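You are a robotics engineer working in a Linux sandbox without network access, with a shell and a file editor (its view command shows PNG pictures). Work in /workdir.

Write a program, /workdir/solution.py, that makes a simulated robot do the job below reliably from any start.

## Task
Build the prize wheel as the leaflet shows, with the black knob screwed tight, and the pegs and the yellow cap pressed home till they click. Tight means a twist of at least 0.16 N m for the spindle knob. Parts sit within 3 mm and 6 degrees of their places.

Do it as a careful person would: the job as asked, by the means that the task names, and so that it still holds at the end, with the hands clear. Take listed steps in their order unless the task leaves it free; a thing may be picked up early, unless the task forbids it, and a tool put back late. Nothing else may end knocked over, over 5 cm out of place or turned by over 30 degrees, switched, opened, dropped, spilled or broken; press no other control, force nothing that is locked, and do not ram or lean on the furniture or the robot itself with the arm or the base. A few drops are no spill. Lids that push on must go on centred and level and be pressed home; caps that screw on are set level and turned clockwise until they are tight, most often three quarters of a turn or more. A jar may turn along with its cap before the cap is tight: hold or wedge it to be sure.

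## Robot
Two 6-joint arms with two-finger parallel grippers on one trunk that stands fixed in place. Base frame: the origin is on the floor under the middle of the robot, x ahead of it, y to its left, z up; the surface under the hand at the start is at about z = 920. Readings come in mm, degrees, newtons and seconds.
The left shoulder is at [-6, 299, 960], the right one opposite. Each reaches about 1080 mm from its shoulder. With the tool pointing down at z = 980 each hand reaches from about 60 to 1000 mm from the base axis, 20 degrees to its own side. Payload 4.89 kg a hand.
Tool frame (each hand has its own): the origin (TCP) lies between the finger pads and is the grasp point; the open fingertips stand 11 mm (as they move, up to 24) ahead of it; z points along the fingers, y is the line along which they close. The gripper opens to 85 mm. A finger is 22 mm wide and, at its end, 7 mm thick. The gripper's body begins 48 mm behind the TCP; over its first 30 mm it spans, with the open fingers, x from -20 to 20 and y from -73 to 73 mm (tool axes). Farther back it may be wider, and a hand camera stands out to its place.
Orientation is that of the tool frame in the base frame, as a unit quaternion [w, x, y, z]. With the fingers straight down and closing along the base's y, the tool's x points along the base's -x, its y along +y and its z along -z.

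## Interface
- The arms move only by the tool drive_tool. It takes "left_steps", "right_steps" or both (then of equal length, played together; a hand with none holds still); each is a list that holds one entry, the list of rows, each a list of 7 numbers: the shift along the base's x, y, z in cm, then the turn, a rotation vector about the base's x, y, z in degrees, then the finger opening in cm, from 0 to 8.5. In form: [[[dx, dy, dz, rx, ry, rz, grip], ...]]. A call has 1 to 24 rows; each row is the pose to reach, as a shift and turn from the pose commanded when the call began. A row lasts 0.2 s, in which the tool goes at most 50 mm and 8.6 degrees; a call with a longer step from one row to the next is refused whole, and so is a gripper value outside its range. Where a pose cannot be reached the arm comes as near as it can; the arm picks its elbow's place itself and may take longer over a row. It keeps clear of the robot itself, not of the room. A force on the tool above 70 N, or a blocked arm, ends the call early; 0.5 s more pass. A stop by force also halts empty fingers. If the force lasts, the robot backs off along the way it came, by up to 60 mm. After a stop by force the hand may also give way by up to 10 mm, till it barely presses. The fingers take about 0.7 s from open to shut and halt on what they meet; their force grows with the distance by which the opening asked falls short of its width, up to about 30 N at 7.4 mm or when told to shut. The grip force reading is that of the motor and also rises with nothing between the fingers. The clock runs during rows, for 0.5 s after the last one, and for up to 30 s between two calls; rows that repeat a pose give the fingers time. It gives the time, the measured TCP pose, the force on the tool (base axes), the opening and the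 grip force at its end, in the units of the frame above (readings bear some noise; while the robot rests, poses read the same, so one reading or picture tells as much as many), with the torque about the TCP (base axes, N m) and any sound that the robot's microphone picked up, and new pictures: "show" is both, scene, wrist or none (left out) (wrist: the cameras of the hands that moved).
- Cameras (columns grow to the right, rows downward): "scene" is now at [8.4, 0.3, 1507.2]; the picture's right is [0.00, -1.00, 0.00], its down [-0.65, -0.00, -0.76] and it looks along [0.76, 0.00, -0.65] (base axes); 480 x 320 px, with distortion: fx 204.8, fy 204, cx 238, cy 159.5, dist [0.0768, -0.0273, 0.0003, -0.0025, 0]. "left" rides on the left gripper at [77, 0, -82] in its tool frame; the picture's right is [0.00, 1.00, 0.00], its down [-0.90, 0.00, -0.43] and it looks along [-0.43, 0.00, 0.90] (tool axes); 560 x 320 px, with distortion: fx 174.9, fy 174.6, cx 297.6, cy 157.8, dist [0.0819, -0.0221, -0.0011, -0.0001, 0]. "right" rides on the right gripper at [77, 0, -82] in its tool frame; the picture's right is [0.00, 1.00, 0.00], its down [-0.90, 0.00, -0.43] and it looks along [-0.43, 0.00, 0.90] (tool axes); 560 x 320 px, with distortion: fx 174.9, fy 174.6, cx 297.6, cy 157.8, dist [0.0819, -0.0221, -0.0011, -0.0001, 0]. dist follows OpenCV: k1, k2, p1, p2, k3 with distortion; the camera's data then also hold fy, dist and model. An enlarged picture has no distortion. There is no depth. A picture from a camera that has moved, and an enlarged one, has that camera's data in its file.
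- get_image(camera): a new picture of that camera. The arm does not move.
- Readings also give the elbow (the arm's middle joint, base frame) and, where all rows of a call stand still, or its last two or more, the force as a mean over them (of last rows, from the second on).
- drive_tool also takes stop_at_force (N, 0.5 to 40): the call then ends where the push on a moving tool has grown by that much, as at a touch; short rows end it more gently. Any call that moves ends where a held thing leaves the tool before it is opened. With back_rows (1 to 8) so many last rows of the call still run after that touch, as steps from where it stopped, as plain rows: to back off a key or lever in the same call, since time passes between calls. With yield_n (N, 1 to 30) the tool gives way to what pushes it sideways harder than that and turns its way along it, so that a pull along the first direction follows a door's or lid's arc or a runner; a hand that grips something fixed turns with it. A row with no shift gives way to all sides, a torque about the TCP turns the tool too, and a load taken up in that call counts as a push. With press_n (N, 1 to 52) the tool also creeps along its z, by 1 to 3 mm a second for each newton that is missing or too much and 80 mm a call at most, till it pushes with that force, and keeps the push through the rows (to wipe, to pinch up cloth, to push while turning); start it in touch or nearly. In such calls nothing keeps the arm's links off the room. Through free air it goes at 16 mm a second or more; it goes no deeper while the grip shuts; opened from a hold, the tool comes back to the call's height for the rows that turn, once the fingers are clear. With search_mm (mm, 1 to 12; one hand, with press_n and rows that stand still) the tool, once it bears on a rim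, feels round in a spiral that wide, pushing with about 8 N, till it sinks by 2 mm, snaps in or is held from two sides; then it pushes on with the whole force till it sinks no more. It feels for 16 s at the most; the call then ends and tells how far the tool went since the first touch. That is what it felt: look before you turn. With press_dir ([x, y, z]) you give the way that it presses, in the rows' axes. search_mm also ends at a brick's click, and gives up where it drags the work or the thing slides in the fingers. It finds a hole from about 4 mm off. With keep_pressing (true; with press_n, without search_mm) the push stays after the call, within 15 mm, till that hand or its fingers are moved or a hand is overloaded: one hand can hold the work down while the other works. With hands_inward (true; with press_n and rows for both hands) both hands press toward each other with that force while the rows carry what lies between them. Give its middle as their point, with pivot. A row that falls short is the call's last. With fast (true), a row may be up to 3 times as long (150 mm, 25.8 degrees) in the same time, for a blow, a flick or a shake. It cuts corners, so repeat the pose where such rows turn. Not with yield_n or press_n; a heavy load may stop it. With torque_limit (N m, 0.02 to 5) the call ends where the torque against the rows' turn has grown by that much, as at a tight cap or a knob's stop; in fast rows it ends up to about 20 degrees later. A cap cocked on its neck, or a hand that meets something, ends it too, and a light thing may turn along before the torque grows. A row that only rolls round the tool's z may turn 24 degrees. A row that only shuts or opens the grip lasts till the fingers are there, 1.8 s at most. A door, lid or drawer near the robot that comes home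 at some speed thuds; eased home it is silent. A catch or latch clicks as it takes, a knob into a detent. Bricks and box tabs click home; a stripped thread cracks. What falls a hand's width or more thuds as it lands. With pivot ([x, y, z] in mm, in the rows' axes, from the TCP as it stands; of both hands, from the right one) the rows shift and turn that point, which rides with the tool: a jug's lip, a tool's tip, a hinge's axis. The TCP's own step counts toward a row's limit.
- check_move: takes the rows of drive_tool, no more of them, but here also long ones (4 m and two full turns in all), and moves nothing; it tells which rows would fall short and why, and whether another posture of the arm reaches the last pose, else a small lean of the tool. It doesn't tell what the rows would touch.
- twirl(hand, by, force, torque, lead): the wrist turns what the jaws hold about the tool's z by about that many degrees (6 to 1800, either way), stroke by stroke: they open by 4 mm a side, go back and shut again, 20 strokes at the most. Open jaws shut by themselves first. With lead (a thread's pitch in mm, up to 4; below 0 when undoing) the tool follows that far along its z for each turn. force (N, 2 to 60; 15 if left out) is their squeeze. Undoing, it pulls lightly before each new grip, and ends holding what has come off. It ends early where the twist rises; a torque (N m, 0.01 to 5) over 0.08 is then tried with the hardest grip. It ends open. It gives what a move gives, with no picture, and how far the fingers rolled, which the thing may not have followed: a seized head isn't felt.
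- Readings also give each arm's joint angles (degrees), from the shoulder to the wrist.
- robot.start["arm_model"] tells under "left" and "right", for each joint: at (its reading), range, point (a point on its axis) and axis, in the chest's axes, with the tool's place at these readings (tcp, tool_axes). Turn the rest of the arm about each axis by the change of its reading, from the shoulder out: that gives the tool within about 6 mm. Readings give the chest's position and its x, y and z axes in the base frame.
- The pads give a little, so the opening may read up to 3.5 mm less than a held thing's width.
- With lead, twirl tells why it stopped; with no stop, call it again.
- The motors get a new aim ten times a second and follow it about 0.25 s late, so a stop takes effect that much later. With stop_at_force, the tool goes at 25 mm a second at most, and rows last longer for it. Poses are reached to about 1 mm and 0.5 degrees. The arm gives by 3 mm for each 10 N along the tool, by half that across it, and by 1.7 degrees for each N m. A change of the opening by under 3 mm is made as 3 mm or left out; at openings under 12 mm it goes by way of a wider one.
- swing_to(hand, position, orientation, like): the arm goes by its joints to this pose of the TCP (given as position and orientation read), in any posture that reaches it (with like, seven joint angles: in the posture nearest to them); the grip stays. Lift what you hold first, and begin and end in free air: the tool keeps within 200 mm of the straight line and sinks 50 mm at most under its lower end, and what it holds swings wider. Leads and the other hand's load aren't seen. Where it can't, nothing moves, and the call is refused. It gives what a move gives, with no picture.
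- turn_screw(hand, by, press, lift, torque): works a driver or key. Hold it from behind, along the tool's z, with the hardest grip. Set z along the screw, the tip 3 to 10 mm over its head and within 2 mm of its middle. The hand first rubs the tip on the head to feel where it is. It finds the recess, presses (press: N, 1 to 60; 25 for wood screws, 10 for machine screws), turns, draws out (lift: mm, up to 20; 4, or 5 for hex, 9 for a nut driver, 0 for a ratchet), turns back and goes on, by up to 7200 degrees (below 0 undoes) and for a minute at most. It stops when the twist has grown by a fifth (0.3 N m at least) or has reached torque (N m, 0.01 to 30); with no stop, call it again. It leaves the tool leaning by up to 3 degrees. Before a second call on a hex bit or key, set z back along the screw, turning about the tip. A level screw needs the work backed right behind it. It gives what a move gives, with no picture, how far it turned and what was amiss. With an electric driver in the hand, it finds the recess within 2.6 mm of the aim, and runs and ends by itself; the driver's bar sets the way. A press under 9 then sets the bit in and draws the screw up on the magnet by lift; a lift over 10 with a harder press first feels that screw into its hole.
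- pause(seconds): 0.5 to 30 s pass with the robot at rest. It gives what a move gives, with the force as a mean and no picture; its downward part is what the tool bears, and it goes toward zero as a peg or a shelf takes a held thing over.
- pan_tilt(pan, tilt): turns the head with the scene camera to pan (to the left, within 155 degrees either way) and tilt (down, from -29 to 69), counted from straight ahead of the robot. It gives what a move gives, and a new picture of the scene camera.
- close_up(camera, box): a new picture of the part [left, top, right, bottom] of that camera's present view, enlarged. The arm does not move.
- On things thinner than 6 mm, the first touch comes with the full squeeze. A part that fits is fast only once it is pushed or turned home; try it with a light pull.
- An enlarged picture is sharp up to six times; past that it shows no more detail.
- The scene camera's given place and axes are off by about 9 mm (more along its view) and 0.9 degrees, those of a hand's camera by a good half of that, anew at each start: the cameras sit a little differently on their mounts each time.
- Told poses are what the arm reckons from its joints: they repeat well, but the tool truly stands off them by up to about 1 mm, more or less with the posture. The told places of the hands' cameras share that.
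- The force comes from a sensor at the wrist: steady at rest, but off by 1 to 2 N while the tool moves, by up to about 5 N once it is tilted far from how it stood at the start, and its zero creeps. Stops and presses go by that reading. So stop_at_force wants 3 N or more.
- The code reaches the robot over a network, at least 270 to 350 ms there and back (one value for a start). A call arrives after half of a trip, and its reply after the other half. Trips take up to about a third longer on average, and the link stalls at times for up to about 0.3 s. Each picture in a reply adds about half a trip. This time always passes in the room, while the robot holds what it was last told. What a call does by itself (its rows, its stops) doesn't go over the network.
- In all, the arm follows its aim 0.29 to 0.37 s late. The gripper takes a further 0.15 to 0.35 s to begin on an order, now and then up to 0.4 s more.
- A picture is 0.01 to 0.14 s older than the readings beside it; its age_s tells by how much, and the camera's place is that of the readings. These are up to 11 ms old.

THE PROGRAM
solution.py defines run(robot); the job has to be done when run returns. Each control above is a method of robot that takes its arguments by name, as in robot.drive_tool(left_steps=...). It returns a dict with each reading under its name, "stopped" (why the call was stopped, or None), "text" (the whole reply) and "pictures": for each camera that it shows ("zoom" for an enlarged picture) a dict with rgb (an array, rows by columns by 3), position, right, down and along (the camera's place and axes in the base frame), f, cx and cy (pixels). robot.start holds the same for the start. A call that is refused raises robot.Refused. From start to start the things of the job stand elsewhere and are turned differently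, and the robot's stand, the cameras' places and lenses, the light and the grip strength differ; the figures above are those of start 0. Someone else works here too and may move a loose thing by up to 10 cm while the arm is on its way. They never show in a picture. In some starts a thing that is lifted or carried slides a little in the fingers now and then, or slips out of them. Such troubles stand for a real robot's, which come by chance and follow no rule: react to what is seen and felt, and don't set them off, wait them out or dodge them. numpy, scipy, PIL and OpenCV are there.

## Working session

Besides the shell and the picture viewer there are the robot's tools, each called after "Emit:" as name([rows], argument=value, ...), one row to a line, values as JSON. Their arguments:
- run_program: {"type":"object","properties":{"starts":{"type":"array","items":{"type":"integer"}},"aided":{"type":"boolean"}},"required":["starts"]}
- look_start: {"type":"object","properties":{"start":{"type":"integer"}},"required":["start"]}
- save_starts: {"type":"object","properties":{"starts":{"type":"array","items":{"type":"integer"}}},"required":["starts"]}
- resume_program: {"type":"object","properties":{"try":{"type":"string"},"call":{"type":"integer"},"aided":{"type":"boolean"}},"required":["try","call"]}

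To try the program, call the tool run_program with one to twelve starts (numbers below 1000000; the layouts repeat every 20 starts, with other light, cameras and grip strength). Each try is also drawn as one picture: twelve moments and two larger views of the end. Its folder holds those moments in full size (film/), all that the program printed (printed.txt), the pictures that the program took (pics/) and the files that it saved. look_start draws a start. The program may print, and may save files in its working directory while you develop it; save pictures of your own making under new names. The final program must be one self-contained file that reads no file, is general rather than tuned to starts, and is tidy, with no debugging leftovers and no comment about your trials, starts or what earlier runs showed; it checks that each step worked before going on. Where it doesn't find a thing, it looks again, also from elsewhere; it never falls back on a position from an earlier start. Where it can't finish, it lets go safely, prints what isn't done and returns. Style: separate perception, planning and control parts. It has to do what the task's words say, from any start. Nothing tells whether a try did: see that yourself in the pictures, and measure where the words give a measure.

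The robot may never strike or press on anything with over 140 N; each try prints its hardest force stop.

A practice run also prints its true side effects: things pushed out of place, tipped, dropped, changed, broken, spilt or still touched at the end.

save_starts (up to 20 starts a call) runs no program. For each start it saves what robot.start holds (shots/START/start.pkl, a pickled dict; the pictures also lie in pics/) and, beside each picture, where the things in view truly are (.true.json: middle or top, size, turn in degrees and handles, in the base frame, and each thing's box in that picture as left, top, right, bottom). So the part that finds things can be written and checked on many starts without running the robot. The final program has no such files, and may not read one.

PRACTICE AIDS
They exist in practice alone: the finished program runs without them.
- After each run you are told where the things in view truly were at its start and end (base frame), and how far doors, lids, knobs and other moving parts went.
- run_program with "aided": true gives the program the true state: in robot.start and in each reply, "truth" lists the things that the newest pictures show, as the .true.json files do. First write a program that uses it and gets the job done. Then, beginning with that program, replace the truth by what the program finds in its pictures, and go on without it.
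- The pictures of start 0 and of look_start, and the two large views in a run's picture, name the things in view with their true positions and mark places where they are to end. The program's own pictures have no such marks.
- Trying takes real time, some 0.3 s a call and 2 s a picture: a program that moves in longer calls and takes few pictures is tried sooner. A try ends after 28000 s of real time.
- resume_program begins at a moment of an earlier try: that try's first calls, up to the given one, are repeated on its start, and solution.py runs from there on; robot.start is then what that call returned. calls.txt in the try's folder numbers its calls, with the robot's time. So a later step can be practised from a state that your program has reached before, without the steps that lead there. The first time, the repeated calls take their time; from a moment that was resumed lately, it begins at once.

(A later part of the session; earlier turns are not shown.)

```bash
cd /workdir && cat src/20_fit.py src/30_find.py
```

```text
# ======================================================================================
# Perception
# ======================================================================================

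BENCH_LEVEL = 920.0


class View:
    """An enlarged (so undistorted) picture with its camera, corrected for the camera's mount."""

    def __init__(self, picture, mount=None, hand=None):
        axes = np.array([picture["right"], picture["down"], picture["along"]], float).T
        self.told = Pose(picture["position"], Rotation.from_matrix(axes).as_matrix())
        self.camera = self.told if mount is None else self.told @ mount
        self.focal = float(picture["f"])
        self.centre = np.array([picture["cx"], picture["cy"]], float)
        self.rgb = np.asarray(picture["rgb"])
        self.lab = cv2.cvtColor(self.rgb.astype(np.float32) / 255, cv2.COLOR_RGB2LAB)
        self.size = np.array(self.rgb.shape[1::-1])
        self.hand = [] if hand is None else [hand]

    @cached_property
    def colours(self):
        """A mask for each colour, over the part of the picture that shows the bench in reach."""
        spots = self.on_level(np.indices(self.size).T, BENCH_LEVEL)
        near = (np.hypot(spots[..., 0], spots[..., 1]) < 1200) & (np.abs(spots[..., 1]) < 700)
        return colour_masks(self.rgb, near & (spots[..., 0] > 350))

    def project(self, points, camera=None):
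        seen = (camera or self.camera).local(points)
        return self.centre + self.focal * seen[..., :2] / np.maximum(seen[..., 2:], 1.0)

    def on_level(self, pixels, height):
        """Where the pixels' rays meet a level plane."""
        flat = (np.asarray(pixels, float) - self.centre) / self.focal
        rays = np.concatenate([flat, np.ones_like(flat[..., :1])], -1) @ self.camera.R.T
        return self.camera.p + rays * (height - self.camera.p[2]) / np.minimum(rays[..., 2:], -1e-3)

    def scale(self, point):
        """Pixels per mm at a point."""
        return self.focal / max(self.camera.local(point)[2], 1.0)

    def contains(self, pixels, margin=3):
        return ((pixels > margin) & (pixels < self.size - 1 - margin)).all(-1)


def sample(image, pixels):
    pixels = pixels.astype(np.float32)
    return cv2.remap(image, pixels[..., 0], pixels[..., 1], cv2.INTER_LINEAR,
                     borderMode=cv2.BORDER_REPLICATE)


def unhidden(view, points, bodies):
    """Which points the camera sees past the bodies, given as (shape, pose)."""
    steps = np.r_[0.4, 0.8, 1.5, 2.5, 4, 6, np.arange(9, 240, 5.0)]
    rays = points[:, None] + steps[:, None] * unit(view.camera.p - points)[:, None]
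    clear = view.contains(view.project(points))
    for shape, pose in bodies:
        local = pose.local(rays)
        near = ((local >= shape.hull.min(0)) & (local <= shape.hull.max(0))).all(-1) & clear[:, None]
        clear[np.nonzero(near)[0][shape.distance(local[near]) < -0.08]] = False
    return clear


def outline(view, shape, pose, blockers=()):
    """The visible edge points of a shape (in its own frame), their pixels and image normals."""
    points, tangents = shape.edges(pose.local(view.camera.p))
    keep = unhidden(view, pose.place(points), [(shape, pose), *blockers, *view.hand])
    points, tangents = points[keep], tangents[keep]
    pixels = view.project(pose.place(points))
    along = view.project(pose.place(points + 0.1 * tangents)) - pixels + 1e-9
    return points, pixels, unit(along) @ np.array([[0, 1], [-1, 0]])


def sweep(view, shape, pose, shifts, step, blockers=()):
    """How well the outline lies on the picture's edges, for each shift of the pose."""
    points, _, normals = outline(view, shape, pose, blockers)
    if len(points) < 12:
        return np.zeros(len(shifts))
    thin = slice(None, None, 1 + len(points) // 150)
    points, normals = pose.place(points[thin]), normals[thin].astype(np.float32)
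    blur = max(0.7, 0.5 * step * view.scale(pose.p))
    smooth = cv2.GaussianBlur(view.lab, (0, 0), blur)
    pixels = view.project(points + shifts[:, None])
    slope = (sample(smooth, pixels + blur * normals) - sample(smooth, pixels - blur * normals))
    along = normals[:, ::-1] * np.float32([1, -1])
    twist = (sample(smooth, pixels + blur * along) - sample(smooth, pixels - blur * along))
    strength = np.maximum(np.linalg.norm(slope, axis=-1) - np.linalg.norm(twist, axis=-1), 0)
    return (view.contains(pixels) * strength / (strength + 4)).mean(1)


def grid(reach, step, a=X, b=Y):
    """Shifts in the plane of a and b, out to a reach."""
    ticks = np.arange(-np.floor(reach / step), np.floor(reach / step) + 1) * step
    u, v = (axis.ravel() for axis in np.meshgrid(ticks, ticks))
    inside = np.hypot(u, v) <= reach + 1e-6
    return u[inside, None] * a + v[inside, None] * b


def best_start(view, shape, poses, shifts, step, blockers=()):
    """Of all poses under all shifts, the one whose outline fits best, with its score."""
    best = (-1.0, poses[0])
    for pose in poses:
        scores = sweep(view, shape, pose, shifts, step, blockers)
        if scores.max() > best[0]:
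            best = (scores.max(), pose.shifted(shifts[scores.argmax()]))
    return best[1], best[0]


def nearest_edges(view, pixels, normals, reach):
    """Offset along each normal to the likeliest edge within reach (px), and its contrast."""
    ticks = np.arange(-np.ceil(reach) - 2, np.ceil(reach) + 2.1, 0.5)
    smooth = cv2.GaussianBlur(view.lab, (0, 0), 1.0)
    profiles = sample(smooth, pixels[:, None] + ticks[:, None] * normals[:, None])
    slope = np.linalg.norm(profiles[:, 4:] - profiles[:, :-4], axis=-1)
    before, middle, after = slope[:, :-2], slope[:, 1:-1], slope[:, 2:]
    offsets = ticks[3:-3] + 0.25 * (after - before) / np.maximum(2 * middle - before - after, 1e-6)
    peak = (middle >= before) & (middle > after) & (middle > 1.2)
    merit = peak * middle / (middle + 8) * np.exp(-(ticks[3:-3] / reach) ** 2)
    rows, best = np.arange(len(pixels)), merit.argmax(1)
    found = merit[rows, best] > 0
    return np.where(found, offsets[rows, best], reach), found * middle[rows, best]


@dataclass
class Match:
    """A fitted pose; support is the share of the outline that lies on edges of the picture."""
    pose: Pose
    support: float = 0.0
    points: np.ndarray = None
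    targets: np.ndarray = None
    normals: np.ndarray = None
    weights: np.ndarray = None

    def misfit(self, view, pose, camera=None):
        pixels = view.project(pose.place(self.points), camera)
        return ((pixels - self.targets) * self.normals).sum(1) * self.weights


ON_LEVEL = (9, 9, 0, 0, 0, 0)
TURNING = (9, 9, 0, 0, 0, 9)
FREE = (9, 9, 9, 5, 5, 9)


def refine(view, shape, start, freedom, blockers=(), frame=None, reach=1.6):
    """Pulls a pose onto the picture's edges.

    freedom: how far it may shift along and turn about each axis of the frame (0: not at all).
    """
    frame = frame or Pose(start.p)
    freedom = np.array(freedom, float)
    loose = freedom > 0

    def moved(values):
        change = np.zeros(6)
        change[loose] = values * freedom[loose]
        return start.turned(frame.R @ change[3:], frame.p).shifted(frame.R @ change[:3])

    values, scale = np.zeros(loose.sum()), view.scale(start.p)
    fine = max(0.25, 0.8 / scale)
    for width in (reach, reach * 0.6, 2.4 * fine, 2 * fine, 2 * fine):
        points, pixels, normals = outline(view, shape, moved(values), blockers)
        if len(points) < 12:
            return Match(start)
        offsets, contrast = nearest_edges(view, pixels, normals, max(width * scale, 1.5))
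        weights = np.sqrt(contrast / (contrast + 6)) / (0.5 * width * scale)
        match = Match(start, 0.0, points, pixels + offsets[:, None] * normals, normals, weights)
        values = least_squares(lambda v: np.r_[match.misfit(view, moved(v)), v], values,
                               loss="cauchy", max_nfev=8, diff_step=1e-3).x
    match.pose = moved(values)
    close = np.abs(match.misfit(view, match.pose)) < 1.6 * fine * scale * match.weights
    match.support = float((close * np.minimum(contrast / 3, 1)).mean())
    return match


def calibrate(views, matches, guess):
    """The camera's true place on its mount, and the pose of the level thing that all views show.

    Returns also the largest disagreement (mm) left between the views.
    """
    def unpack(values):
        mount = Pose(values[:3], turn(values[3:6]))
        return mount, guess.turned(values[9:12], guess.p).shifted(values[6:9])

    marks = 60 * np.array([X, Y, -X, -Y])
    seen = [view.camera.inverse() @ match.pose for view, match in zip(views, matches)]

    def disagreement(values):
        mount, pose = unpack(values)
        return np.array([(view.told @ mount @ local).place(marks) - pose.place(marks)
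                         for view, local in zip(views, seen)])

    def misfit(values):
        priors = np.r_[values[:3] / 5, values[3:6] / 0.6, unpack(values)[1].R[:2, 2] / 0.004]
        return np.r_[disagreement(values).ravel() / 0.5, priors]

    values = least_squares(misfit, np.zeros(12)).x
    return *unpack(values), float(np.linalg.norm(disagreement(values).mean(1), axis=1).max())


# Colours as ranges of log(R/G), log(B/G) and log(G), counted from those of the wooden board.
COLOURS = {"red": ((0.42, -0.05, -9), (9, 0.8, 9)),
           "green": ((-9, -0.7, -9), (-0.45, 0.3, 9)),
           "blue": ((-9, 0.58, -9), (-0.36, 9, 9)),
           "yellow": ((-0.3, -9, -9), (0.5, -0.33, 9)),
           "black": ((-0.36, 0.16, -9), (-0.06, 0.58, -0.35)),
           "grey": ((-0.36, 0.14, -0.5), (-0.06, 0.58, 9)),
           "wood": ((-0.13, -0.25, -0.7), (0.2, 0.16, 9))}
SECTORS = ("yellow", "red", "blue") * 2


def colour_masks(rgb, region):
    logs = np.log(cv2.GaussianBlur(rgb.astype(np.float32), (0, 0), 0.8) + 6)
    tones = np.stack([logs[..., 0] - logs[..., 1], logs[..., 2] - logs[..., 1], logs[..., 1]], -1)
    woody = region & (cv2.inRange(tones, (0.08, -0.6, 4.2), (0.42, -0.2, 9.0)) > 0)
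    tones -= np.median(tones[woody], 0) if woody.mean() > 0.015 else np.float32([0.22, -0.35, 4.9])
    return {name: cv2.inRange(tones, np.float32(low), np.float32(high)) & region
            for name, (low, high) in COLOURS.items()}


def silhouette(view, bodies):
    mask = np.zeros(view.rgb.shape[:2], np.uint8)
    for shape, pose in bodies:
        for solid in shape.solids:
            points = pose.place(solid.hull)
            pixels = view.project(points[view.camera.local(points)[:, 2] > 5])
            if len(pixels) > 2:
                cv2.fillConvexPoly(mask, cv2.convexHull(np.int32(pixels * 4)), 1, shift=2)
    return mask


def blobs(mask, least):
    """The pixels of each patch of a mask, with its holes filled."""
    mask = cv2.morphologyEx(mask, cv2.MORPH_OPEN, np.ones((3, 3), np.uint8))
    for contour in cv2.findContours(mask, cv2.RETR_EXTERNAL, cv2.CHAIN_APPROX_SIMPLE)[0]:
        if cv2.contourArea(contour) >= least:
            yield cv2.findNonZero(cv2.fillPoly(np.zeros_like(mask), [contour], 1))[:, 0]


def colour_share(view, colour, shape, pose, blockers=()):
    """How much of what can be seen of a shape has that colour."""
    seen = silhouette(view, [(shape, pose)]) > silhouette(view, [*blockers, *view.hand])
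    return float(view.colours[colour][seen].mean()) if seen.sum() > 20 else 0.0


def level_rectangle(view, pixels, height):
    """The smallest rectangle round pixels of a level face: pose (x along it), length and width."""
    centre, size, angle = cv2.minAreaRect(np.float32(view.on_level(pixels, height)[:, :2]))
    return Pose.upright([*centre, height], angle + 90 * (size[1] > size[0])), max(size), min(size)


def sector_share(view, pose):
    """How much of the wheel's colour pattern shows at that pose."""
    angles, radii = np.meshgrid(np.radians(np.arange(2.5, 360, 5)), (30, 38, 62, 72))
    points = np.stack([radii * np.cos(angles), radii * np.sin(angles), 10 + 0 * radii], -1)
    pixels = view.project(pose.place(points))
    sectors = np.round(np.degrees(angles) / 60).astype(int) % 6
    return sum(sample(view.colours[colour], pixels)[(sectors == k) & view.contains(pixels)].sum()
               for k, colour in enumerate(SECTORS)) / angles.size


def spot_wheel(view, level):
    """The wheel's rough pose, from its colours; good to a half turn. None if it doesn't show."""
    poses = []
    for pixels in blobs(view.colours["blue"], 12):
        sector = view.on_level(pixels, level + 10).mean(0) - 10 * Z
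        poses += [Pose.upright(sector - turn((yaw + 120) * Z) @ (52 * X), yaw)
                  for yaw in range(0, 360, 10)]
    shares = [sector_share(view, pose) for pose in poses]
    return poses[int(np.argmax(shares))] if poses and max(shares) > 0.4 else None


def follow_sectors(view, pose):
    """The wheel's pose, turned until its colours lie as in the picture."""
    turns = np.arange(-60, 60.1, 1.0)
    shares = np.array([sector_share(view, pose.turned(by * Z, pose.p)) for by in turns])
    return pose.turned(turns[shares >= 0.97 * shares.max()].mean() * Z, pose.p)


def fit_wheel(view, rough, riders=(), heights=(0,)):
    """The wheel's pose in all six freedoms, from a rough one; riders are the bodies on it."""
    def carried(pose):
        return [(shape, pose @ rough.inverse() @ place) for shape, place in riders]

    matches = []
    for height in heights:
        pose = rough.shifted(unit(view.camera.p - rough.p) * height)
        pose = follow_sectors(view, best_start(view, WHEEL.shape, [pose], grid(16, 2), 2)[0])
        pose = refine(view, WHEEL.shape, pose, (9, 9, 9, 0, 0, 9), carried(pose), reach=3).pose
        matches.append(refine(view, WHEEL.shape, pose, FREE, carried(pose)))
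    return max(matches, key=lambda match: match.support)


def spot_plinth(view, level):
    """The rough pose of the plinth's base plate (middle, x along it), or None."""
    found = []
    for pixels in blobs(view.colours["black"], 60):
        pose, length, width = level_rectangle(view, pixels, level + 12)
        found.append((abs(length - 190) / 190 + abs(width - 120) / 120, pose.shifted(-12 * Z)))
    miss, pose = min(found, key=lambda entry: entry[0], default=(9, None))
    return pose if miss < 0.45 else None


def fit_plinth(view, plate):
    """The plinth's pose, from the rough one of its base plate."""
    matches = []
    for way in (0, 180):
        poses = [plate @ Pose.upright([0, 0, 0], way + by) @ Pose(-29 * X) for by in (-3, 0, 3)]
        pose, _ = best_start(view, PLINTH.shape, poses, grid(15, 1.5), 1.5)
        pose = refine(view, PLINTH.shape, pose, TURNING, reach=3).pose
        matches.append(refine(view, PLINTH.shape, pose, TURNING))
    return max(matches, key=lambda match: match.support)


def spot_board(view, level, inside):
    """The board that bears a point: its pose (x along it), length and width."""
    wood = cv2.morphologyEx(view.colours["wood"], cv2.MORPH_CLOSE, np.ones((3, 3), np.uint8))
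    target = view.project(inside)
    nearest = min(blobs(wood, 60), key=lambda p: np.linalg.norm(p - target, axis=1).min())
    return level_rectangle(view, nearest, level)


@dataclass(eq=False)
class Thing:
    kind: Kind
    pose: Pose
    score: float = 1.0
    carrier: "Thing" = None

    @property
    def body(self):
        return self.kind.shape, self.pose

    @property
    def points(self):
        return self.pose.place(self.kind.shape.hull)


def overlap(view, pixels, shape, pose):
    """Intersection over union of a patch and a shape's silhouette."""
    mask = silhouette(view, [(shape, pose)])
    common = int(mask[pixels[:, 1], pixels[:, 0]].sum())
    return common / (int(mask.sum()) + len(pixels) - common)


def explain_patch(view, pixels, kind, level, blockers):
    """The part of that kind which best explains a patch of colour, or None."""
    middle = kind.shape.hull.mean(0) * [1, 1, 0] + kind.height * (0.85 if kind is POST else 0.55) * Z
    centre = view.on_level(pixels.mean(0), level + kind.raised + middle[2])
    poses = [Pose.upright(centre, yaw) @ Pose(-middle) for yaw in np.arange(0, kind.period or 1, 10)]
    if kind is POST:
        if not 15 < len(pixels) / view.scale(poses[0].p) ** 2 < 600:
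            return None
        shape, reach = kind.shape + kind.holder, 9
    else:
        overlaps = [overlap(view, pixels, kind.shape, pose) for pose in poses]
        poses = [poses[k] for k in np.argsort(overlaps)[-4:] if overlaps[k] > 0.4]
        shape, reach = kind.shape, 3
    if not poses:
        return None
    pose, _ = best_start(view, shape, poses, grid(reach, 1), 1, blockers)
    match = refine(view, shape, pose, TURNING if kind.period else ON_LEVEL, blockers)
    likeness = 0.75 if kind is POST else overlap(view, pixels, kind.shape, match.pose)
    return Thing(kind, match.pose, match.support * likeness)


def spot_parts(view, level, bodies, plausible):
    """The small parts that show beside the known bodies, at places that are plausible."""
    spare = int(np.ceil(2 * view.focal / (view.camera.p[2] - level))) * 2 + 1
    known = cv2.dilate(silhouette(view, [*bodies, *view.hand]), np.ones((spare, spare), np.uint8))
    things = []
    for colour in COLOURS:
        kinds = [kind for kind in SMALL_PARTS if kind.colour == colour]
        for pixels in blobs(view.colours[colour] & ~known, 12) if kinds else ():
            if plausible(view.on_level(pixels.mean(0), level + 15)):
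                found = [explain_patch(view, pixels, kind, level, bodies) for kind in kinds]
                best = max(filter(None, found), key=lambda thing: thing.score, default=None)
                if best and best.score > 0.43:
                    things.append(best)
    return things


def fit_resting(view, thing, levels, blockers):
    """A close fit of a part that stands on one of the levels."""
    kind, matches = thing.kind, []
    middle = thing.pose.place(kind.height / 2 * Z)
    lean = 2 * (kind in (PEG, POST))
    for level in levels:
        centre = view.on_level(view.project(middle), level + kind.height / 2)
        pose = thing.pose.shifted(centre - middle)
        pose, _ = best_start(view, kind.shape, [pose], grid(4, 0.6), 0.6, blockers)
        matches.append(refine(view, kind.shape, pose, (9, 9, 0, lean, lean, 9 * bool(kind.period)),
                              blockers))
    return max(matches, key=lambda match: match.support)


def fit_held(view, kind, hand, held):
    """The pose of the part in the fingers, which may have let it slide or swivel between them."""
    pose, across = hand @ held, hand.R[:, 1]
    ahead = unit(np.cross(across, pose.R[:, 2]))
    pads = Pose(hand.place(pad_middle(kind.width)), np.stack([ahead, across, np.cross(ahead, across)], 1))
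    poses = [pose.turned(by * across, pads.p) for by in (0, -4, 4, -8, 8)]
    shifts = np.arange(-6, 6.1, 0.5)[:, None] * ahead
    start, _ = best_start(view, kind.shape, poses, shifts, 0.6)
    matches = [refine(view, kind.shape, first, (4, 1, 0, 0, 3, 0), frame=pads) for first in (pose, start)]
    return matches[int(matches[1].support > matches[0].support + 0.12)]


def fit_entry(view, carrier, step, blockers):
    """The carrier's pose, from a close view of the place where the step's part meets it."""
    shape, pose = carrier.body
    frame = Pose(pose.place(step.seat + step.depth * Z))
    if carrier.kind is WHEEL:
        poses = [pose.turned(by * Z, pose.p) for by in np.arange(-7, 7.1, 0.7)]
        pose, _ = best_start(view, shape, poses, grid(1, 0.5), 0.5, blockers)
        return refine(view, shape, pose, (1, 1, 0, 0, 0, 2), blockers, reach=1.0)
    pose, _ = best_start(view, shape, [pose], grid(2.5, 0.4), 0.4, blockers)
    freedom = (2, 2, 0, 1, 1, 2) if carrier.kind is POST else (2, 2, 0, 0, 0, 0)
    return refine(view, shape, pose, freedom, blockers, frame, 1.0)
```

```bash
cd /workdir && cat src/40_world.py src/50_reach.py src/55_plan.py
```

```text
class World:
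    """What is known of the bench: the board, what is built so far, and what still lies about."""

    def __init__(self):
        self.level = BENCH_LEVEL
        self.board = None           # pose, length, width
        self.built, self.loose, self.holders = [], [], []

    def part(self, kind):
        """The built part of that kind, or None."""
        return next((thing for thing in self.built if thing.kind is kind), None)

    def bodies(self, without=None, holders=True):
        things = [thing.body for thing in self.built + self.loose if thing is not without]
        return things + [(holder.kind.holder, holder.pose) for holder in self.holders if holders]

    def holder_of(self, thing):
        return next((holder for holder in self.holders if holder.kind is thing.kind
                     and level_distance(holder.pose.p, thing.pose.p) < 8), None)

    def obstacles(self, thing):
        """What a hand that takes the part has to keep clear of."""
        return self.bodies(thing, holders=False) + [
            (holder.kind.holder, holder.pose) for holder in self.holders
            if holder is not self.holder_of(thing)]

    def riders(self, carrier):
        return [thing for thing in self.built if thing.carrier is carrier]

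    def shift(self, thing, pose):
        """Moves a built part, with all that it carries."""
        for rider in self.riders(thing):
            self.shift(rider, pose @ thing.pose.inverse() @ rider.pose)
        thing.pose = pose

    def beyond_board(self, point):
        """How far a point lies outside the board's outline (negative: inside)."""
        pose, length, width = self.board
        return float((np.abs(pose.local(point)[:2]) - [length / 2, width / 2]).max())

    def ceiling(self):
        """A height that clears everything on the board."""
        return max([self.level + 81] + [thing.points[:, 2].max() for thing in self.built]) + 16

    def place(self, thing, pose):
        """Notes a better pose for a loose part, and for the holder that it sits in."""
        holder = self.holder_of(thing)
        thing.pose = pose
        if holder and level_distance(holder.pose.p, pose.p) < 12:
            holder.pose = Pose.upright([*pose.p[:2], self.level], pose.yaw)

    def add(self, thing):
        wanted = sum(step.kind is thing.kind for step in STEPS)
        if (thing.kind.holder and not self.holder_of(thing)
                and sum(holder.kind is thing.kind for holder in self.holders) < wanted):
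            self.holders.append(Thing(thing.kind, Pose.upright([*thing.pose.p[:2], self.level],
                                                               thing.pose.yaw)))
        self.loose.append(thing)

    def notice(self, view):
        """Brings the loose parts in line with a picture."""
        found = []
        rough = None if self.part(WHEEL) else spot_wheel(view, self.level)
        if rough:
            match = fit_wheel(view, rough)
            if match.support > 0.6:
                yaw = wrap(match.pose.yaw - self.built[0].pose.yaw, 180) + self.built[0].pose.yaw
                found.append(Thing(WHEEL, Pose.upright([*match.pose.p[:2], self.level], yaw)))
                self.loose = [thing for thing in self.loose if thing.kind is not WHEEL
                              or level_distance(thing.pose.p, match.pose.p) < 10]
        large = self.built + (found or [thing for thing in self.loose if thing.kind is WHEEL])
        found += spot_parts(view, self.level, [thing.body for thing in large],
                            lambda point: self.beyond_board(point) < 30)
        unseen = []
        for old in list(self.loose):
            new = next((thing for thing in found if thing.kind is old.kind
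                        and level_distance(thing.pose.p, old.pose.p) < 10), None)
            if new:
                found.remove(new)
                self.place(old, new.pose)
            elif self.is_gone(view, old):
                self.loose.remove(old)
            else:
                unseen.append(old)
        for thing in found:
            self.add(thing)
        for old in unseen:
            if self.is_surplus(old):
                self.loose.remove(old)

    def is_surplus(self, thing):
        """Whether more parts of its kind are known than the kit has."""
        known = sum(other.kind is thing.kind for other in self.loose + self.built)
        return known > sum(step.kind is thing.kind for step in STEPS)

    def is_gone(self, view, thing):
        """Whether the picture shows the part's place clearly, and not the part."""
        top = thing.points[thing.points[:, 2] > thing.points[:, 2].max() - 3]
        blockers = [*self.bodies(without=thing, holders=False), *view.hand]
        return (unhidden(view, top, blockers).all()
                and colour_share(view, thing.kind.colour, *thing.body) < 0.04)


# ======================================================================================
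# Planning
# ======================================================================================

DOWN = np.diag([-1.0, 1.0, -1.0])


def hand_rotation(yaw=0.0, tilt=0.0):
    """Fingers down and turned by yaw; a positive tilt swings them away from the camera's side."""
    return turn(yaw * Z) @ turn(-tilt * Y) @ DOWN


def swing_and_yaw(R):
    """Splits a hand's rotation into a yaw and the swing that then takes its fingers off plumb."""
    axis = np.cross(-Z, R[:, 2])
    angle = np.degrees(np.arctan2(np.linalg.norm(axis), -R[2, 2]))
    swing = angle * axis / max(np.linalg.norm(axis), 1e-9)
    return swing, heading((turn(-swing) @ R @ DOWN)[:, 0])


class Reach:
    """What one arm can reach, from the link lengths in the robot's arm model."""

    def __init__(self, model, chest):
        points, axes = np.array(model["point"]), np.array(model["axis"])
        across = unit(axes[1])
        self.base = points[0] + chest
        self.length = sum(np.linalg.norm(np.cross(points[b] - points[a], across))
                          for a, b in ((1, 3), (3, 4)))
        self.offset = (points[5] - points[0]) @ across
        self.wrist = abs((points[6] - points[5]) @ axes[5])
        self.tool = abs((points[5] - np.array(model["tcp"])) @ axes[6])
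        self.roll_limit = model["range"][6][1] - 6.0

    def heading(self, pose):
        """The direction of the plane in which the arm bends."""
        centre = pose.p - self.tool * pose.R[:, 2] - self.base
        sine = np.clip(self.offset / np.hypot(centre[0], centre[1]), -1, 1)
        return heading(centre) - np.degrees(np.arcsin(sine))

    def posture(self, pose):
        """How far the arm is short of stretched out (mm), and the roll of its last joint."""
        angle, fingers = np.radians(self.heading(pose)), pose.R[:, 2]
        across = np.array([-np.sin(angle), np.cos(angle), 0])
        forward = unit(np.cross(fingers, across))
        wrist = pose.p - self.tool * fingers - self.wrist * forward - self.base
        roll = heading([-pose.R[:, 0] @ forward, -pose.R[:, 0] @ np.cross(forward, fingers)])
        return self.length - np.linalg.norm(np.cross(wrist, across)), roll

    def allows(self, pose, slack=12.0):
        spare, roll = self.posture(pose)
        return spare >= slack and abs(roll) <= self.roll_limit

    def drawn_in(self, pose):
        """The pose, drawn towards the shoulder until it is in reach."""
        inward = unit((self.base - pose.p) * [1, 1, 0])
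        for _ in range(100):
            if self.posture(pose)[0] >= 10:
                break
            pose = pose.shifted(4 * inward)
        return pose

    def between(self, a, b, step):
        """Poses from a (left out) to b, a row apart, that keep the last joint within its range."""
        (swing_a, yaw_a), (swing_b, yaw_b) = swing_and_yaw(a.R), swing_and_yaw(b.R)
        yaw_a, yaw_b = (self.heading(pose) + wrap(yaw - self.heading(pose))
                        for pose, yaw in ((a, yaw_a), (b, yaw_b)))
        distance, swing = np.linalg.norm(b.p - a.p), np.linalg.norm(swing_b - swing_a)
        angle = np.hypot(swing, yaw_b - yaw_a)
        count = int(np.ceil(max(distance / step, angle / 7.8, 1)))
        return [Pose(a.p + s * (b.p - a.p), turn(swing_a + s * (swing_b - swing_a))
                     @ hand_rotation(yaw_a + s * (yaw_b - yaw_a)))
                for s in np.arange(1, count + 1) / count]


LOOK_RISE = 45.0        # how far above its grip the hand looks at a part
PEEK_RISE = 70.0        # how far above its carrier a part is held for a look, at the most
LEAST_ROOM = 1.0


@lru_cache(maxsize=None)
def gripper_points(opening):
    """Points over the gripper's faces, in the tool frame."""
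    clouds = []
    for box in gripper_boxes(opening):
        spacing = 4 if box[2][1] > -20 else 8
        ticks = [np.linspace(low, high, 2 + int((high - low) / spacing)) for low, high in box]
        points = np.stack(np.meshgrid(*ticks), -1).reshape(-1, 3)
        clouds.append(points[np.isclose(points[:, :, None], box).any((1, 2))])
    return np.vstack(clouds)


def room(hand, opening, bodies):
    """The least gap between the gripper and the bodies as it comes down to a pose, up to 10 mm."""
    points, least = hand.place(gripper_points(round(opening))), 10.0
    for shape, pose in bodies:
        hull = pose.place(shape.hull)
        near = points[(points[:, :2] > hull.min(0)[:2] - 10).all(1) & (points < hull.max(0) + 10).all(1)]
        if len(near):
            least = min(least, shape.distance(pose.local(np.vstack([near, near + 20 * Z]))).min())
    return least


@dataclass
class Grip:
    """How a hand takes a part: turned by yaw against it, tilted, and opened so far before."""
    side: str
    yaw: float
    tilt: float
    opening: float

    def hand(self, kind, pose):
        R, angle = hand_rotation(pose.yaw + self.yaw, self.tilt), np.radians(self.tilt)
        height = kind.tip + 11 * (np.cos(angle) + abs(np.sin(angle)))
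        return Pose(pose.place([kind.grip_x, 0, height]) - R @ pad_middle(kind.width), R)


def between_pads(kind, held):
    """A part's pose in the tool frame once the pads have centred and squared it."""
    axis = held.R[:, 2]
    held = held.turned(np.degrees(np.cross(axis, axis * [1, 0, 1])), pad_middle(kind.width))
    if kind.flats:
        held = held.turned(wrap(heading(held.R[1, [1, 0]] * [1, -1]), 90) * held.R[:, 2], held.p)
    return held.shifted(-held.p[1] * Y)


def look_rise(kind):
    return max(LOOK_RISE, kind.height - kind.tip + 20)


def strain(reach, hand, rise):
    """A cost for working at a pose and up to rise above it; infinite if it is out of reach."""
    (spare, roll), (high_spare, _) = reach.posture(hand), reach.posture(hand.shifted(rise * Z))
    spare = min(spare, high_spare)
    if spare < 12 or abs(roll) > reach.roll_limit:
        return np.inf
    return 0.008 * abs(roll) + 0.05 * max(45 - spare, 0) + 0.004 * level_distance(hand.p, reach.base)


def crowding(hand, opening, bodies):
    gap = room(hand, opening, bodies)
    return np.inf if gap < LEAST_ROOM else 0.8 * max(6 - gap, 0)


def cheapest(options, extra):
    """Of (cost, option) pairs the one that costs least with extra(option), which is slow, added."""
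    best = (np.inf, None)
    for cost, option in sorted(options, key=lambda entry: entry[0]):
        if cost >= best[0]:
            break
        best = min(best, (cost + extra(option), option), key=lambda entry: entry[0])
    return best


def seat_pose(world, step, spin=0.0):
    carrier = world.part(step.carrier).pose
    return Pose.upright(carrier.place(step.seat), carrier.yaw + spin)


def plan_spin(world, step, reach, held):
    """How to turn the held part against its carrier, so that the hand can seat it: cost, spin."""
    kind, bodies = step.kind, world.bodies()
    hands = {spin: seat_pose(world, step, spin) @ held.inverse()
             for spin in np.arange(0, 360, kind.period or 15)}
    rise = max(step.depth + 0.6 * PEEK_RISE, world.ceiling() - seat_pose(world, step).p[2])
    return cheapest([(strain(reach, hand, rise), spin) for spin, hand in hands.items()],
                    lambda spin: crowding(hands[spin], kind.width + 10, bodies))


def plan_grip(world, step, thing, reaches, surcharge):
    """The best grip for taking a part to its seat: cost, grip. surcharge(grip) adds to the cost."""
    kind, bodies = thing.kind, world.obstacles(thing)
    tilts = (0,) if kind is KNOB else (0, -10, 10, -20, 20, -30, 30)
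    options = []
    for side, yaw, tilt in product(reaches, np.arange(0, 360, kind.flats or 15), tilts):
        for gap in (7.0, 3.5):
            grip = Grip(side, yaw, tilt, kind.width + 2 * gap)
            cost = strain(reaches[side], grip.hand(kind, thing.pose), look_rise(kind) + 25)
            options.append((cost + 0.12 * abs(tilt) + 0.5 * (7 - gap) + surcharge(grip), grip))
    seatings = {}

    def extra(grip):
        hand = grip.hand(kind, thing.pose)
        cost = crowding(hand, grip.opening, bodies)
        key = (grip.side, grip.tilt, grip.yaw if kind.period else 0)
        if cost < np.inf and key not in seatings:
            seatings[key] = plan_spin(world, step, reaches[grip.side], hand.inverse() @ thing.pose)[0]
        return cost + seatings.get(key, np.inf)

    return cheapest(options, extra)


def route(reach, start, goal, ceiling, load):
    """Waypoints up, across and down that keep the load (points in the tool frame) over the ceiling."""
    if level_distance(start.p, goal.p) < 8 and np.linalg.norm(turn_vector(goal.R @ start.R.T)) < 8:
        return [goal]
    up, over = (reach.drawn_in(pose.shifted(max(ceiling - pose.place(load)[:, 2].min(), 0) * Z))
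                for pose in (start, goal))
    return [up, up, over, over, goal]


def vantage(reach, camera, target, distance, yaw=0.0, tilt=0.0, aim=(-0.2, 0.0)):
    """A hand pose from which its camera sees the target that far off, in a direction of the tool."""
    R = hand_rotation(reach.heading(Pose(target, DOWN)) + yaw, tilt)
    return reach.drawn_in(Pose(target - R @ (distance * unit(np.array([*aim, 1])) + camera.p), R))


def peek_rise(step, entry, shape, camera_above):
    """How high over the entry the part is held so that it no longer hides it from the camera."""
    marks = np.array([[7, 0, 0], [-7, 0, 0], [0, 7, 0], [0, -7, 0]])
    for rise in np.arange(12, PEEK_RISE + 1, 4):
        spots = entry.R.T @ (marks.T - rise * Z[:, None])
        rays = spots.T[:, None] + np.linspace(0, 1, 80)[:, None] * (camera_above - spots.T)[:, None]
        if shape.distance(rays).min() > 0.5:
            return rise
    return 25.0
```

```bash
cd /workdir && cat src/60_arm.py
```

```text
# ======================================================================================
# Control
# ======================================================================================

GIVE = 0.3          # mm per N by which the arm gives along the tool
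MOST_ROWS = 24


def pose_of(reply, side):
    w, x, y, z = reply[side + "_orientation"]
    return Pose(reply[side + "_position"], Rotation.from_quat([x, y, z, w]).as_matrix())


def enlarge(robot, name, lens, camera, points, margin):
    """An enlarged picture round the points; lens is any plain picture of that camera."""
    size = np.array(lens["rgb"].shape[1::-1])
    low, high = np.zeros(2), size
    if points is not None:
        seen = camera.local(points)
        depth = np.maximum(seen[:, 2:], 30.0)
        flat = seen[:, :2] / depth
        squared = np.minimum((flat ** 2).sum(1, keepdims=True), 2.0)
        k1, k2 = lens.get("dist", (0, 0))[:2]
        pixels = [lens["cx"], lens["cy"]] + lens["f"] * flat * (1 + k1 * squared + k2 * squared ** 2)
        spare = margin * lens["f"] / depth
        low, high = (pixels - spare).min(0), (pixels + spare).max(0)
    half = size / 2 * np.clip(((high - low) / size).max(), 1 / 6, 1)
    middle = np.clip((low + high) / 2, half, size - half)
    box = [int(round(value)) for value in (*(middle - half), *(middle + half))]
    return robot.close_up(camera=name, box=box)["pictures"]["zoom"]


class Arm:
    """One arm with its gripper and camera."""

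    def __init__(self, robot, side):
        self.robot, self.side = robot, side
        start = robot.start
        self.reach = Reach(start["arm_model"][side], np.array(start["chest position"]))
        self.reply = start
        self.aim = self.pose
        self.opening = min(self.width, 85.0)
        self.lens = start["pictures"][side]
        self.told_camera = self.pose.inverse() @ View(self.lens).told
        self.mount = None
        self.clicked = False
        self.tare()

    @property
    def pose(self):
        return pose_of(self.reply, self.side)

    @property
    def width(self):
        return float(self.reply[self.side + "_grip_width"])

    def tare(self):
        """Takes the present force reading as that of free air."""
        self.rest = np.array(self.reply[self.side + "_contact_force"], float)

    @property
    def force(self):
        return self.reply[self.side + "_contact_force"] - self.rest

    @property
    def moment(self):
        return np.array(self.reply[self.side + "_moment"], float)

    @property
    def camera(self):
        """The camera's pose in the tool frame."""
        return self.told_camera @ (self.mount or Pose())

    def drive(self, steps, **options):
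        """Plays (pose, opening) steps; returns why they were stopped, or None."""
        for first in range(0, len(steps), MOST_ROWS):
            part = steps[first:first + MOST_ROWS]
            rows = [[float(value) for value in (*(pose.p - self.aim.p) / 10,
                                                *turn_vector(pose.R @ self.aim.R.T), opening / 10)]
                    for pose, opening in part]
            self.reply = self.robot.drive_tool(**{self.side + "_steps": [rows]}, **options)
            self.aim, self.opening = part[-1]
            self.clicked |= any(word in str(self.reply.get("heard", "")) for word in ("snap", "click"))
            self.follow(options)
            if self.reply["stopped"]:
                return self.reply["stopped"]
        return None

    def follow(self, options):
        """Keeps aim equal to the pose that the robot counts the next rows from."""
        pose, stopped = self.pose, self.reply["stopped"]
        if stopped and "row's line" in stopped:
            self.aim = Pose([*self.aim.p[:2], pose.p[2]], self.aim.R)
        elif stopped:
            self.aim = pose
        elif "press_n" in options:
            self.aim = Pose([*self.aim.p[:2], pose.p[2] - GIVE * self.force[2]], self.aim.R)
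        elif np.linalg.norm(self.force) < 3:
            drift = turn_vector(pose.R @ self.aim.R.T)
            share = 0.2 if np.linalg.norm(pose.p - self.aim.p) < 1.5 else 1.0
            self.aim = Pose(self.aim.p + share * (pose.p - self.aim.p), turn(share * drift) @ self.aim.R)

    def move(self, *waypoints, opening=None, step=45.0, **options):
        """Goes through the waypoints, at most step mm a row."""
        opening = self.opening if opening is None else opening
        poses = []
        for a, b in zip((self.aim, *waypoints), waypoints):
            poses += self.reach.between(a, b, step)
        return self.drive([(pose, opening) for pose in poses], **options)

    def unload(self):
        """Lets go of the push that the hand puts on what it touches."""
        if np.linalg.norm(self.force) > 3:
            self.move(self.aim.shifted(self.force * GIVE * [0.5, 0.5, 1]))

    def roll(self, angle, rise=0.0, row=23.0, **options):
        """Turns the plumb tool about its own axis, anticlockwise as seen from above."""
        count = max(int(np.ceil(abs(angle) / row)), 1)
        shares = np.arange(1, count + 1) / count
        rows = [[0.0, 0.0, float(rise * s / 10), 0.0, 0.0, float(angle * s), self.opening / 10]
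                for s in shares]
        self.reply = self.robot.drive_tool(**{self.side + "_steps": [rows]}, **options)
        self.aim = self.aim.turned(angle * Z, self.aim.p).shifted(rise * Z)
        self.follow(options)
        return self.reply["stopped"]

    def set_opening(self, opening):
        self.drive([(self.aim, opening)])

    def press(self, force, **options):
        """Pushes straight down with that force."""
        rows = 2 if "search_mm" in options else 4
        return self.drive([(self.aim, self.opening)] * rows, press_n=float(force),
                          press_dir=[0, 0, -1], **options)

    def look(self, points=None, margin=10.0):
        """A view of the hand's camera, enlarged round the points."""
        picture = enlarge(self.robot, self.side, self.lens, self.pose @ self.camera,
                          None if points is None else np.atleast_2d(points), margin)
        return View(picture, self.mount, (gripper_shape(self.width), self.pose))
```

```bash
cd /workdir && cat src/70_job.py
```

```text
# ======================================================================================
# The job
# ======================================================================================

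OPEN = 85.0
PITCH = 1.25            # of the spindle's thread
TIGHT = 0.27            # N m to which the knob is screwed
CALIBRATION_VIEWS = [dict(distance=225, aim=(-0.3, 0)), dict(distance=225, yaw=-70, aim=(-0.3, 0.3)),
                     dict(distance=245, tilt=28, aim=(-0.05, 0)),
                     dict(distance=225, yaw=70, aim=(-0.3, -0.3))]


class Setback(Exception):
    """Something went wrong that another go may mend."""


def around(point, reach):
    return point + reach * np.array([X + Y, X - Y, Y - X, -X - Y])


class Builder:
    def __init__(self, robot):
        self.robot, self.world = robot, World()
        self.arms = {side: Arm(robot, side) for side in ("left", "right")}
        self.arm = None             # the one at work; the other is parked
        self.levels = {}            # the board's height as each calibrated hand measures it
        self.holding = None         # the part in the fingers, with its pose in the tool frame
        self.surveys = [0, 0]       # how often each half of the board was looked over
        self.done = 0

    # ---- moving about

    def travel(self, goal, opening=None):
        """Takes the working hand to a pose, over everything on the board."""
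        arm = self.arm
        load = gripper_points(round(arm.width))
        if self.holding:
            load = np.vstack([load, self.holding.points])
        *approach, last = route(arm.reach, arm.aim, goal, self.world.ceiling(), load)
        if arm.move(*approach, last, opening=opening, step=36.0 if self.holding else 45.0):
            raise Setback("the hand was stopped on its way")
        self.check_hold()

    def check_hold(self):
        if self.holding and abs(self.arm.width - self.holding.kind.width) > 4.5:
            kind, self.holding = self.holding.kind, None
            raise Setback(f"the {kind.name} is not in the fingers")

    def park(self):
        if self.arm:
            outward = np.sign(self.arm.reach.base[1])
            self.travel(Pose(self.arm.reach.base + [385, 150 * outward, 240], DOWN), OPEN)
        self.arm = None

    def use(self, side):
        """Puts that arm to work, with its camera calibrated and its own measure of the plinth."""
        if self.arm is self.arms[side]:
            return
        self.park()
        self.arm = self.arms[side]
        try:
            if side not in self.levels:
                self.calibrate()
            self.world.level = self.levels[side]
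            if self.world.built:
                plinth = self.world.built[0]
                self.world.shift(plinth, Pose([*plinth.pose.p[:2], self.world.level], plinth.pose.R))
                self.look_from(plinth.pose.place(25 * X + 30 * Z), 250)
                self.inspect()
        except Setback:
            self.park()
            raise

    def nearest_side(self, point):
        return min(self.arms, key=lambda side: level_distance(self.arms[side].reach.base, point))

    def look_from(self, target, distance, **how):
        self.travel(vantage(self.arm.reach, self.arm.camera, target, distance, **how), OPEN)

    # ---- finding things

    def scan_bench(self):
        """A view of the head's camera in which the wheel and the plinth show."""
        for pan, tilt, reach in ((0, 38, 560), (0, 40, 900), (25, 38, 560), (-25, 38, 560)):
            lens = self.robot.pan_tilt(pan=pan, tilt=tilt)["pictures"]["scene"]
            ahead = turn(pan * Z) @ (750 * X) + BENCH_LEVEL * Z
            view = View(enlarge(self.robot, "scene", lens, View(lens).told,
                                ahead + reach * np.array([Y, -Y]), 60))
            if spot_wheel(view, BENCH_LEVEL) and spot_plinth(view, BENCH_LEVEL):
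                return view
        raise Setback("the kit is not to be seen")

    def find_kit(self):
        world = self.world
        for self.arm in self.arms.values():
            self.park()
        scene = self.scan_bench()
        world.loose = [Thing(WHEEL, spot_wheel(scene, BENCH_LEVEL))]
        self.use(self.nearest_side(world.loose[0].pose.p))
        rough = spot_plinth(scene, world.level)
        for yaw in (0, 60, -60):
            self.look_from(rough.p, 260, yaw=yaw)
            view = self.arm.look(around(rough.p, 110), 15)
            plate = spot_plinth(view, world.level)
            match = plate and fit_plinth(view, plate)
            if match and match.support > 0.6:
                break
        else:
            raise Setback("the plinth is not to be seen")
        board, length, width = spot_board(scene, world.level, rough.p)
        world.board = (board.shifted(plate.p - rough.p), length, width)
        world.built = [Thing(PLINTH, match.pose)]
        world.holders = [Thing(PLINTH, match.pose)]

    def calibrate(self):
        """Measures how the working hand's camera sits on its mount, by four views of the wheel."""
        arm, world = self.arm, self.world
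        wheel = next(thing for thing in world.built + world.loose if thing.kind is WHEEL)
        riders = [thing.body for thing in world.riders(wheel)]
        if wheel in world.loose:
            self.look_from(wheel.pose.p, 330)
            view = arm.look(around(wheel.pose.p, 170))
            rough = spot_wheel(view, world.level)
            if not rough:
                raise Setback("the wheel is not to be seen")
            wheel.pose = fit_wheel(view, rough, heights=range(-10, 41, 8)).pose
            wheel.pose = Pose.upright(wheel.pose.p, wheel.pose.yaw)
            world.level = wheel.pose.p[2]
        views, matches = [], []
        for how in CALIBRATION_VIEWS:
            self.look_from(wheel.pose.place(10 * Z), **how)
            views.append(arm.look(wheel.points, 14))
            matches.append(fit_wheel(views[-1], wheel.pose, riders, (-8, -4, 0, 4, 8)))
            if matches[-1].support < 0.55:
                raise Setback("the wheel is not where it was")
        mount, pose, disagreement = calibrate(views, matches, wheel.pose)
        if disagreement > 1.0:
            raise Setback("the views of the wheel disagree")
        arm.mount = mount
        self.levels[arm.side] = pose.p[2] - (wheel.pose.p[2] - world.level)
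        if wheel in world.loose:
            wheel.pose = Pose.upright(pose.p, pose.yaw)

    def search(self, kind):
        """Looks the board over, from ever other places, until a part of that kind is known."""
        world = self.world
        board, length, width = world.board
        halves = [board.place(way * length / 4 * X) for way in (-1, 1)]
        for yaw, tilt in ((0, 0), (150, -10), (-75, 0), (75, 0)):
            order = sorted(range(2), key=lambda k: (self.surveys[k],
                                                    self.nearest_side(halves[k]) != self.arm.side))
            for k in order:
                if any(thing.kind is kind for thing in world.loose):
                    return
                self.use(self.nearest_side(halves[k]))
                self.look_from(halves[k], 335, yaw=yaw, tilt=tilt, aim=(-0.16, 0))
                world.notice(self.arm.look(around(halves[k], 150), 10))
                self.surveys[k] += 1
        if not any(thing.kind is kind for thing in world.loose):
            raise Setback(f"no {kind.name} is to be seen")

    def inspect(self):
        """Looks at what is built, and follows the plinth and the wheel; returns the view."""
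        world = self.world
        plinth, wheel = world.built[0], world.part(WHEEL)
        view = self.arm.look(np.vstack([thing.points for thing in world.built]), 5)
        match = refine(view, *plinth.body, TURNING, world.bodies(plinth, holders=False), reach=3)
        if match.support > 0.6:
            world.shift(plinth, match.pose)
        if wheel:
            blockers = world.bodies(wheel, holders=False)
            pose = refine(view, WHEEL.shape, follow_sectors(view, wheel.pose), TURNING, blockers, reach=3)
            match = refine(view, WHEEL.shape, pose.pose, TURNING, blockers)
            if match.support > 0.6:
                world.shift(wheel, match.pose)
        return view

    # ---- taking a part

    def choose(self, step, failed):
        """The part to take for a step, and the grip."""
        def surcharge(grip):
            alike = sum(other.side == grip.side and abs(wrap(other.yaw - grip.yaw, 180)) < 20
                        for other in failed)
            return 3.0 * alike + 1.5 * (grip.side != self.arm.side)

        self.search(step.kind)
        reaches = {side: arm.reach for side, arm in self.arms.items()}
        things = sorted((thing for thing in self.world.loose if thing.kind is step.kind),
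                        key=lambda thing: level_distance(thing.pose.p, self.world.built[0].pose.p))
        for thing in things:
            cost, grip = plan_grip(self.world, step, thing, reaches, surcharge)
            if cost < np.inf:
                return thing, grip
        raise Setback(f"the {step.kind.name} is out of reach or hemmed in")

    def approach(self, step, failed):
        """Brings the open hand over a part, and measures that from there."""
        world, kind = self.world, step.kind
        thing, grip = self.choose(step, failed)
        for _ in range(5):
            self.use(grip.side)
            self.travel(grip.hand(kind, thing.pose).shifted(look_rise(kind) * Z), grip.opening)
            expected, first = thing.pose, grip
            world.notice(self.arm.look(around(thing.pose.p, 70), 15))
            if thing not in world.loose or crowding(grip.hand(kind, thing.pose), grip.opening,
                                                    world.obstacles(thing)) > 3:
                thing, grip = self.choose(step, failed)
            if grip == first and level_distance(thing.pose.p, expected.p) < 15:
                break
        view = self.arm.look(thing.points, 6)
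        holder = world.holder_of(thing)
        blockers = world.bodies(thing, holders=False) + ([(kind.holder, holder.pose)] if holder else [])
        match = fit_resting(view, thing, {world.level, world.level + kind.raised}, blockers)
        if match.support < 0.5:
            world.loose.remove(thing)
            raise Setback(f"the {kind.name} is not where it was")
        world.place(thing, match.pose)
        return thing, grip

    def pick(self, step, failed):
        thing, grip = self.approach(step, failed)
        arm, kind = self.arm, step.kind
        failed.append(grip)
        hand = grip.hand(kind, thing.pose)
        arm.move(hand.shifted((kind.height - kind.tip + 6) * Z))
        if arm.move(hand, step=5.0, stop_at_force=5.0):
            raise Setback(f"the fingers met something on the way to the {kind.name}")
        arm.set_opening(0.0)
        self.world.loose.remove(thing)
        self.holding = Thing(kind, between_pads(kind, arm.pose.inverse() @ thing.pose))
        self.check_hold()
        failed.pop()
        arm.move(arm.aim.shifted(24 * Z), step=8.0)
        self.check_hold()

    # ---- putting it in

    def aim(self, step):
        """Holds the part over its place and measures both; returns the pose to seat it in."""
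        arm, world, held = self.arm, self.world, self.holding
        cost, spin = plan_spin(world, step, arm.reach, held.pose)
        if cost == np.inf:
            raise Setback(f"the hand can't bring the {step.kind.name} to its place")
        seat, carrier = seat_pose(world, step, spin), world.part(step.carrier)
        entry = seat.shifted(step.depth * Z)
        rise = peek_rise(step, entry, step.kind.shape, held.pose.local(arm.camera.p))
        self.travel(arm.reach.drawn_in(entry.shifted(rise * Z) @ held.pose.inverse()))
        view = arm.look(np.vstack([arm.pose.place(held.points), around(entry.p, 6)]), 4)
        match = fit_held(view, step.kind, arm.pose, held.pose)
        if match.support > 0.45:
            held.pose = arm.pose.inverse() @ match.pose
        blockers = [*world.bodies(carrier, holders=False), (step.kind.shape, arm.pose @ held.pose)]
        match = fit_entry(view, carrier, step, blockers)
        if match.support < 0.45:
            return seat
        if carrier.kind is WHEEL:
            world.shift(carrier, Pose(carrier.pose.p, match.pose.R))
        return seat.shifted(match.pose.place(step.seat + step.depth * Z) - entry.p)

    def gap(self, seat):
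        """How far the held part is above its seat."""
        return (self.arm.pose @ self.holding.pose).p[2] - seat.p[2]

    def lower(self, height, step):
        """Lowers the hand by a height, until it touches."""
        self.arm.move(self.arm.aim.shifted(-height * Z), step=step, stop_at_force=6.0)
        self.check_hold()

    def push(self, force, **options):
        self.arm.press(force, **options)
        self.check_hold()

    def slide_on(self, step, seat):
        """Lowers a loosely fitting part to its seat, feeling for the way where it catches."""
        self.lower(self.gap(seat) - step.depth + 5, step=2.0)
        for _ in range(4):
            if self.gap(seat) < step.depth - 3.5:
                self.lower(self.gap(seat) + 4, step=4.0)
            before = self.gap(seat)
            if before < 1.5:
                return True
            self.push(9.0)
            if self.gap(seat) > before - 2:
                if self.gap(seat) < 4.5:
                    return True
                self.push(10.0, search_mm=3.0)
            self.arm.unload()
        return self.gap(seat) < 4.5

    def click_in(self, step, seat):
        """Sets a part in its hole or on its pin, and presses it until it clicks."""
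        self.arm.clicked = False
        self.lower(self.gap(seat) - step.depth + 8, step=1.5)
        self.push(14.0)
        if not self.arm.clicked and self.gap(seat) > step.depth - 2 - 2.3 * (step.carrier is WHEEL):
            return False
        for force in (19.0, 24.0, 30.0, 38.0, 48.0):
            if not self.arm.clicked:
                self.push(force)
        return self.arm.clicked

    def screw_on(self, step, seat):
        """Sets the knob on the thread and turns it clockwise, stroke by stroke, until it is tight."""
        arm = self.arm
        self.lower(self.gap(seat) - step.depth + 9, step=2.0)
        self.push(6.0)
        if self.gap(seat) > step.depth - 2.5:
            self.push(8.0, search_mm=2.5)
        if self.gap(seat) > step.depth - 2.5:
            return False
        for _ in range(14):
            swing = min(arm.reach.posture(arm.aim)[1] + arm.reach.roll_limit - 22, 300)
            if arm.roll(-swing, -PITCH * swing / 360, torque_limit=0.12):
                if self.gap(seat) < 1.5:
                    return self.tighten()
            arm.set_opening(step.kind.width + 10)
            arm.roll(arm.reach.roll_limit - 8 - arm.reach.posture(arm.aim)[1])
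            arm.set_opening(0.0)
            self.check_hold()
        return False

    def tighten(self):
        arm = self.arm
        arm.set_opening(KNOB.width + 10)
        arm.roll(40 - arm.reach.posture(arm.aim)[1])
        arm.set_opening(0.0)
        free = arm.moment[2]
        for _ in range(6):
            twist = arm.moment[2] - free
            if abs(twist) > 0.85 * TIGHT:
                return True
            arm.roll(-30, row=2.0, torque_limit=max(TIGHT - abs(twist), 0.05))
        return False

    def insert(self, step):
        """Seats the held part, lets it go and checks it."""
        arm, world, kind = self.arm, self.world, step.kind
        way = self.screw_on if kind is KNOB else self.click_in if step.clicks else self.slide_on
        for _ in range(5):
            seat = self.aim(step)
            hover = seat.shifted((step.depth + 3) * Z) @ self.holding.pose.inverse()
            arm.move(hover, step=15.0)
            arm.tare()
            if way(step, seat):
                break
            arm.move(hover.shifted(10 * Z), step=10.0)
            self.check_hold()
        else:
            raise Setback(f"the {kind.name} won't go in")
        arm.unload()
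        if step.carrier is WHEEL:
            seat = self.square_wheel(seat)
        self.let_go()
        carrier = world.part(step.carrier)
        thing = Thing(kind, Pose.upright(seat.p, carrier.pose.yaw), carrier=carrier)
        world.built.append(thing)
        view = self.inspect()
        match = refine(view, *thing.body, TURNING if kind.period else ON_LEVEL,
                       world.bodies(thing, holders=False), reach=3)
        if match.support < 0.4 or level_distance(match.pose.p, thing.pose.p) > 4:
            world.built.remove(thing)
            raise Setback(f"the {kind.name} is not in its place")

    def square_wheel(self, seat):
        """Turns the wheel by the held peg until it stands as in the leaflet; returns the peg's pose."""
        arm, world = self.arm, self.world
        wheel, plinth = world.part(WHEEL), world.built[0]
        square = Pose.upright(wheel.pose.p, plinth.pose.yaw)
        goal = square.place(wheel.pose.local(seat.p))
        now = (arm.pose @ self.holding.pose).p
        arm.move(arm.aim.shifted((goal - now) * [1, 1, 0] + 1.5 * Z), step=2.0)
        world.shift(wheel, square)
        return Pose(goal, seat.R)

    def let_go(self):
        """Opens the fingers a little, and lifts them clear."""
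        arm = self.arm
        arm.set_opening(min(arm.width + 11, OPEN))
        self.holding = None
        self.lift_clear()

    def lift_clear(self):
        arm = self.arm
        lowest = arm.aim.place(gripper_points(round(arm.width)))[:, 2].min()
        rise = max(self.world.ceiling() + 15 - lowest, 0)
        arm.move(arm.aim.shifted(min(rise, 30) * Z), arm.reach.drawn_in(arm.aim.shifted(rise * Z)), step=20.0)

    # ---- the whole

    def persist(self, action, goes):
        for go in range(goes):
            try:
                return action()
            except Setback as setback:
                print(f"Setback: {setback}.")
                if go == goes - 1:
                    raise
                if self.arm and not self.holding:
                    self.let_go()

    def mount(self, step, failed):
        if not self.holding:
            self.pick(step, failed)
        self.insert(step)

    def build(self):
        self.persist(self.find_kit, 3)
        for step in STEPS:
            failed = []
            self.persist(lambda: self.mount(step, failed), 5)
            self.done += 1
        self.park()


def run(robot):
    builder = Builder(robot)
    try:
        builder.build()
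        print("The prize wheel is built.")
    except (Setback, robot.Refused) as trouble:
        print(f"Stopped: {trouble}. Not done:", ", ".join(step.kind.name for step in STEPS[builder.done:]))
```

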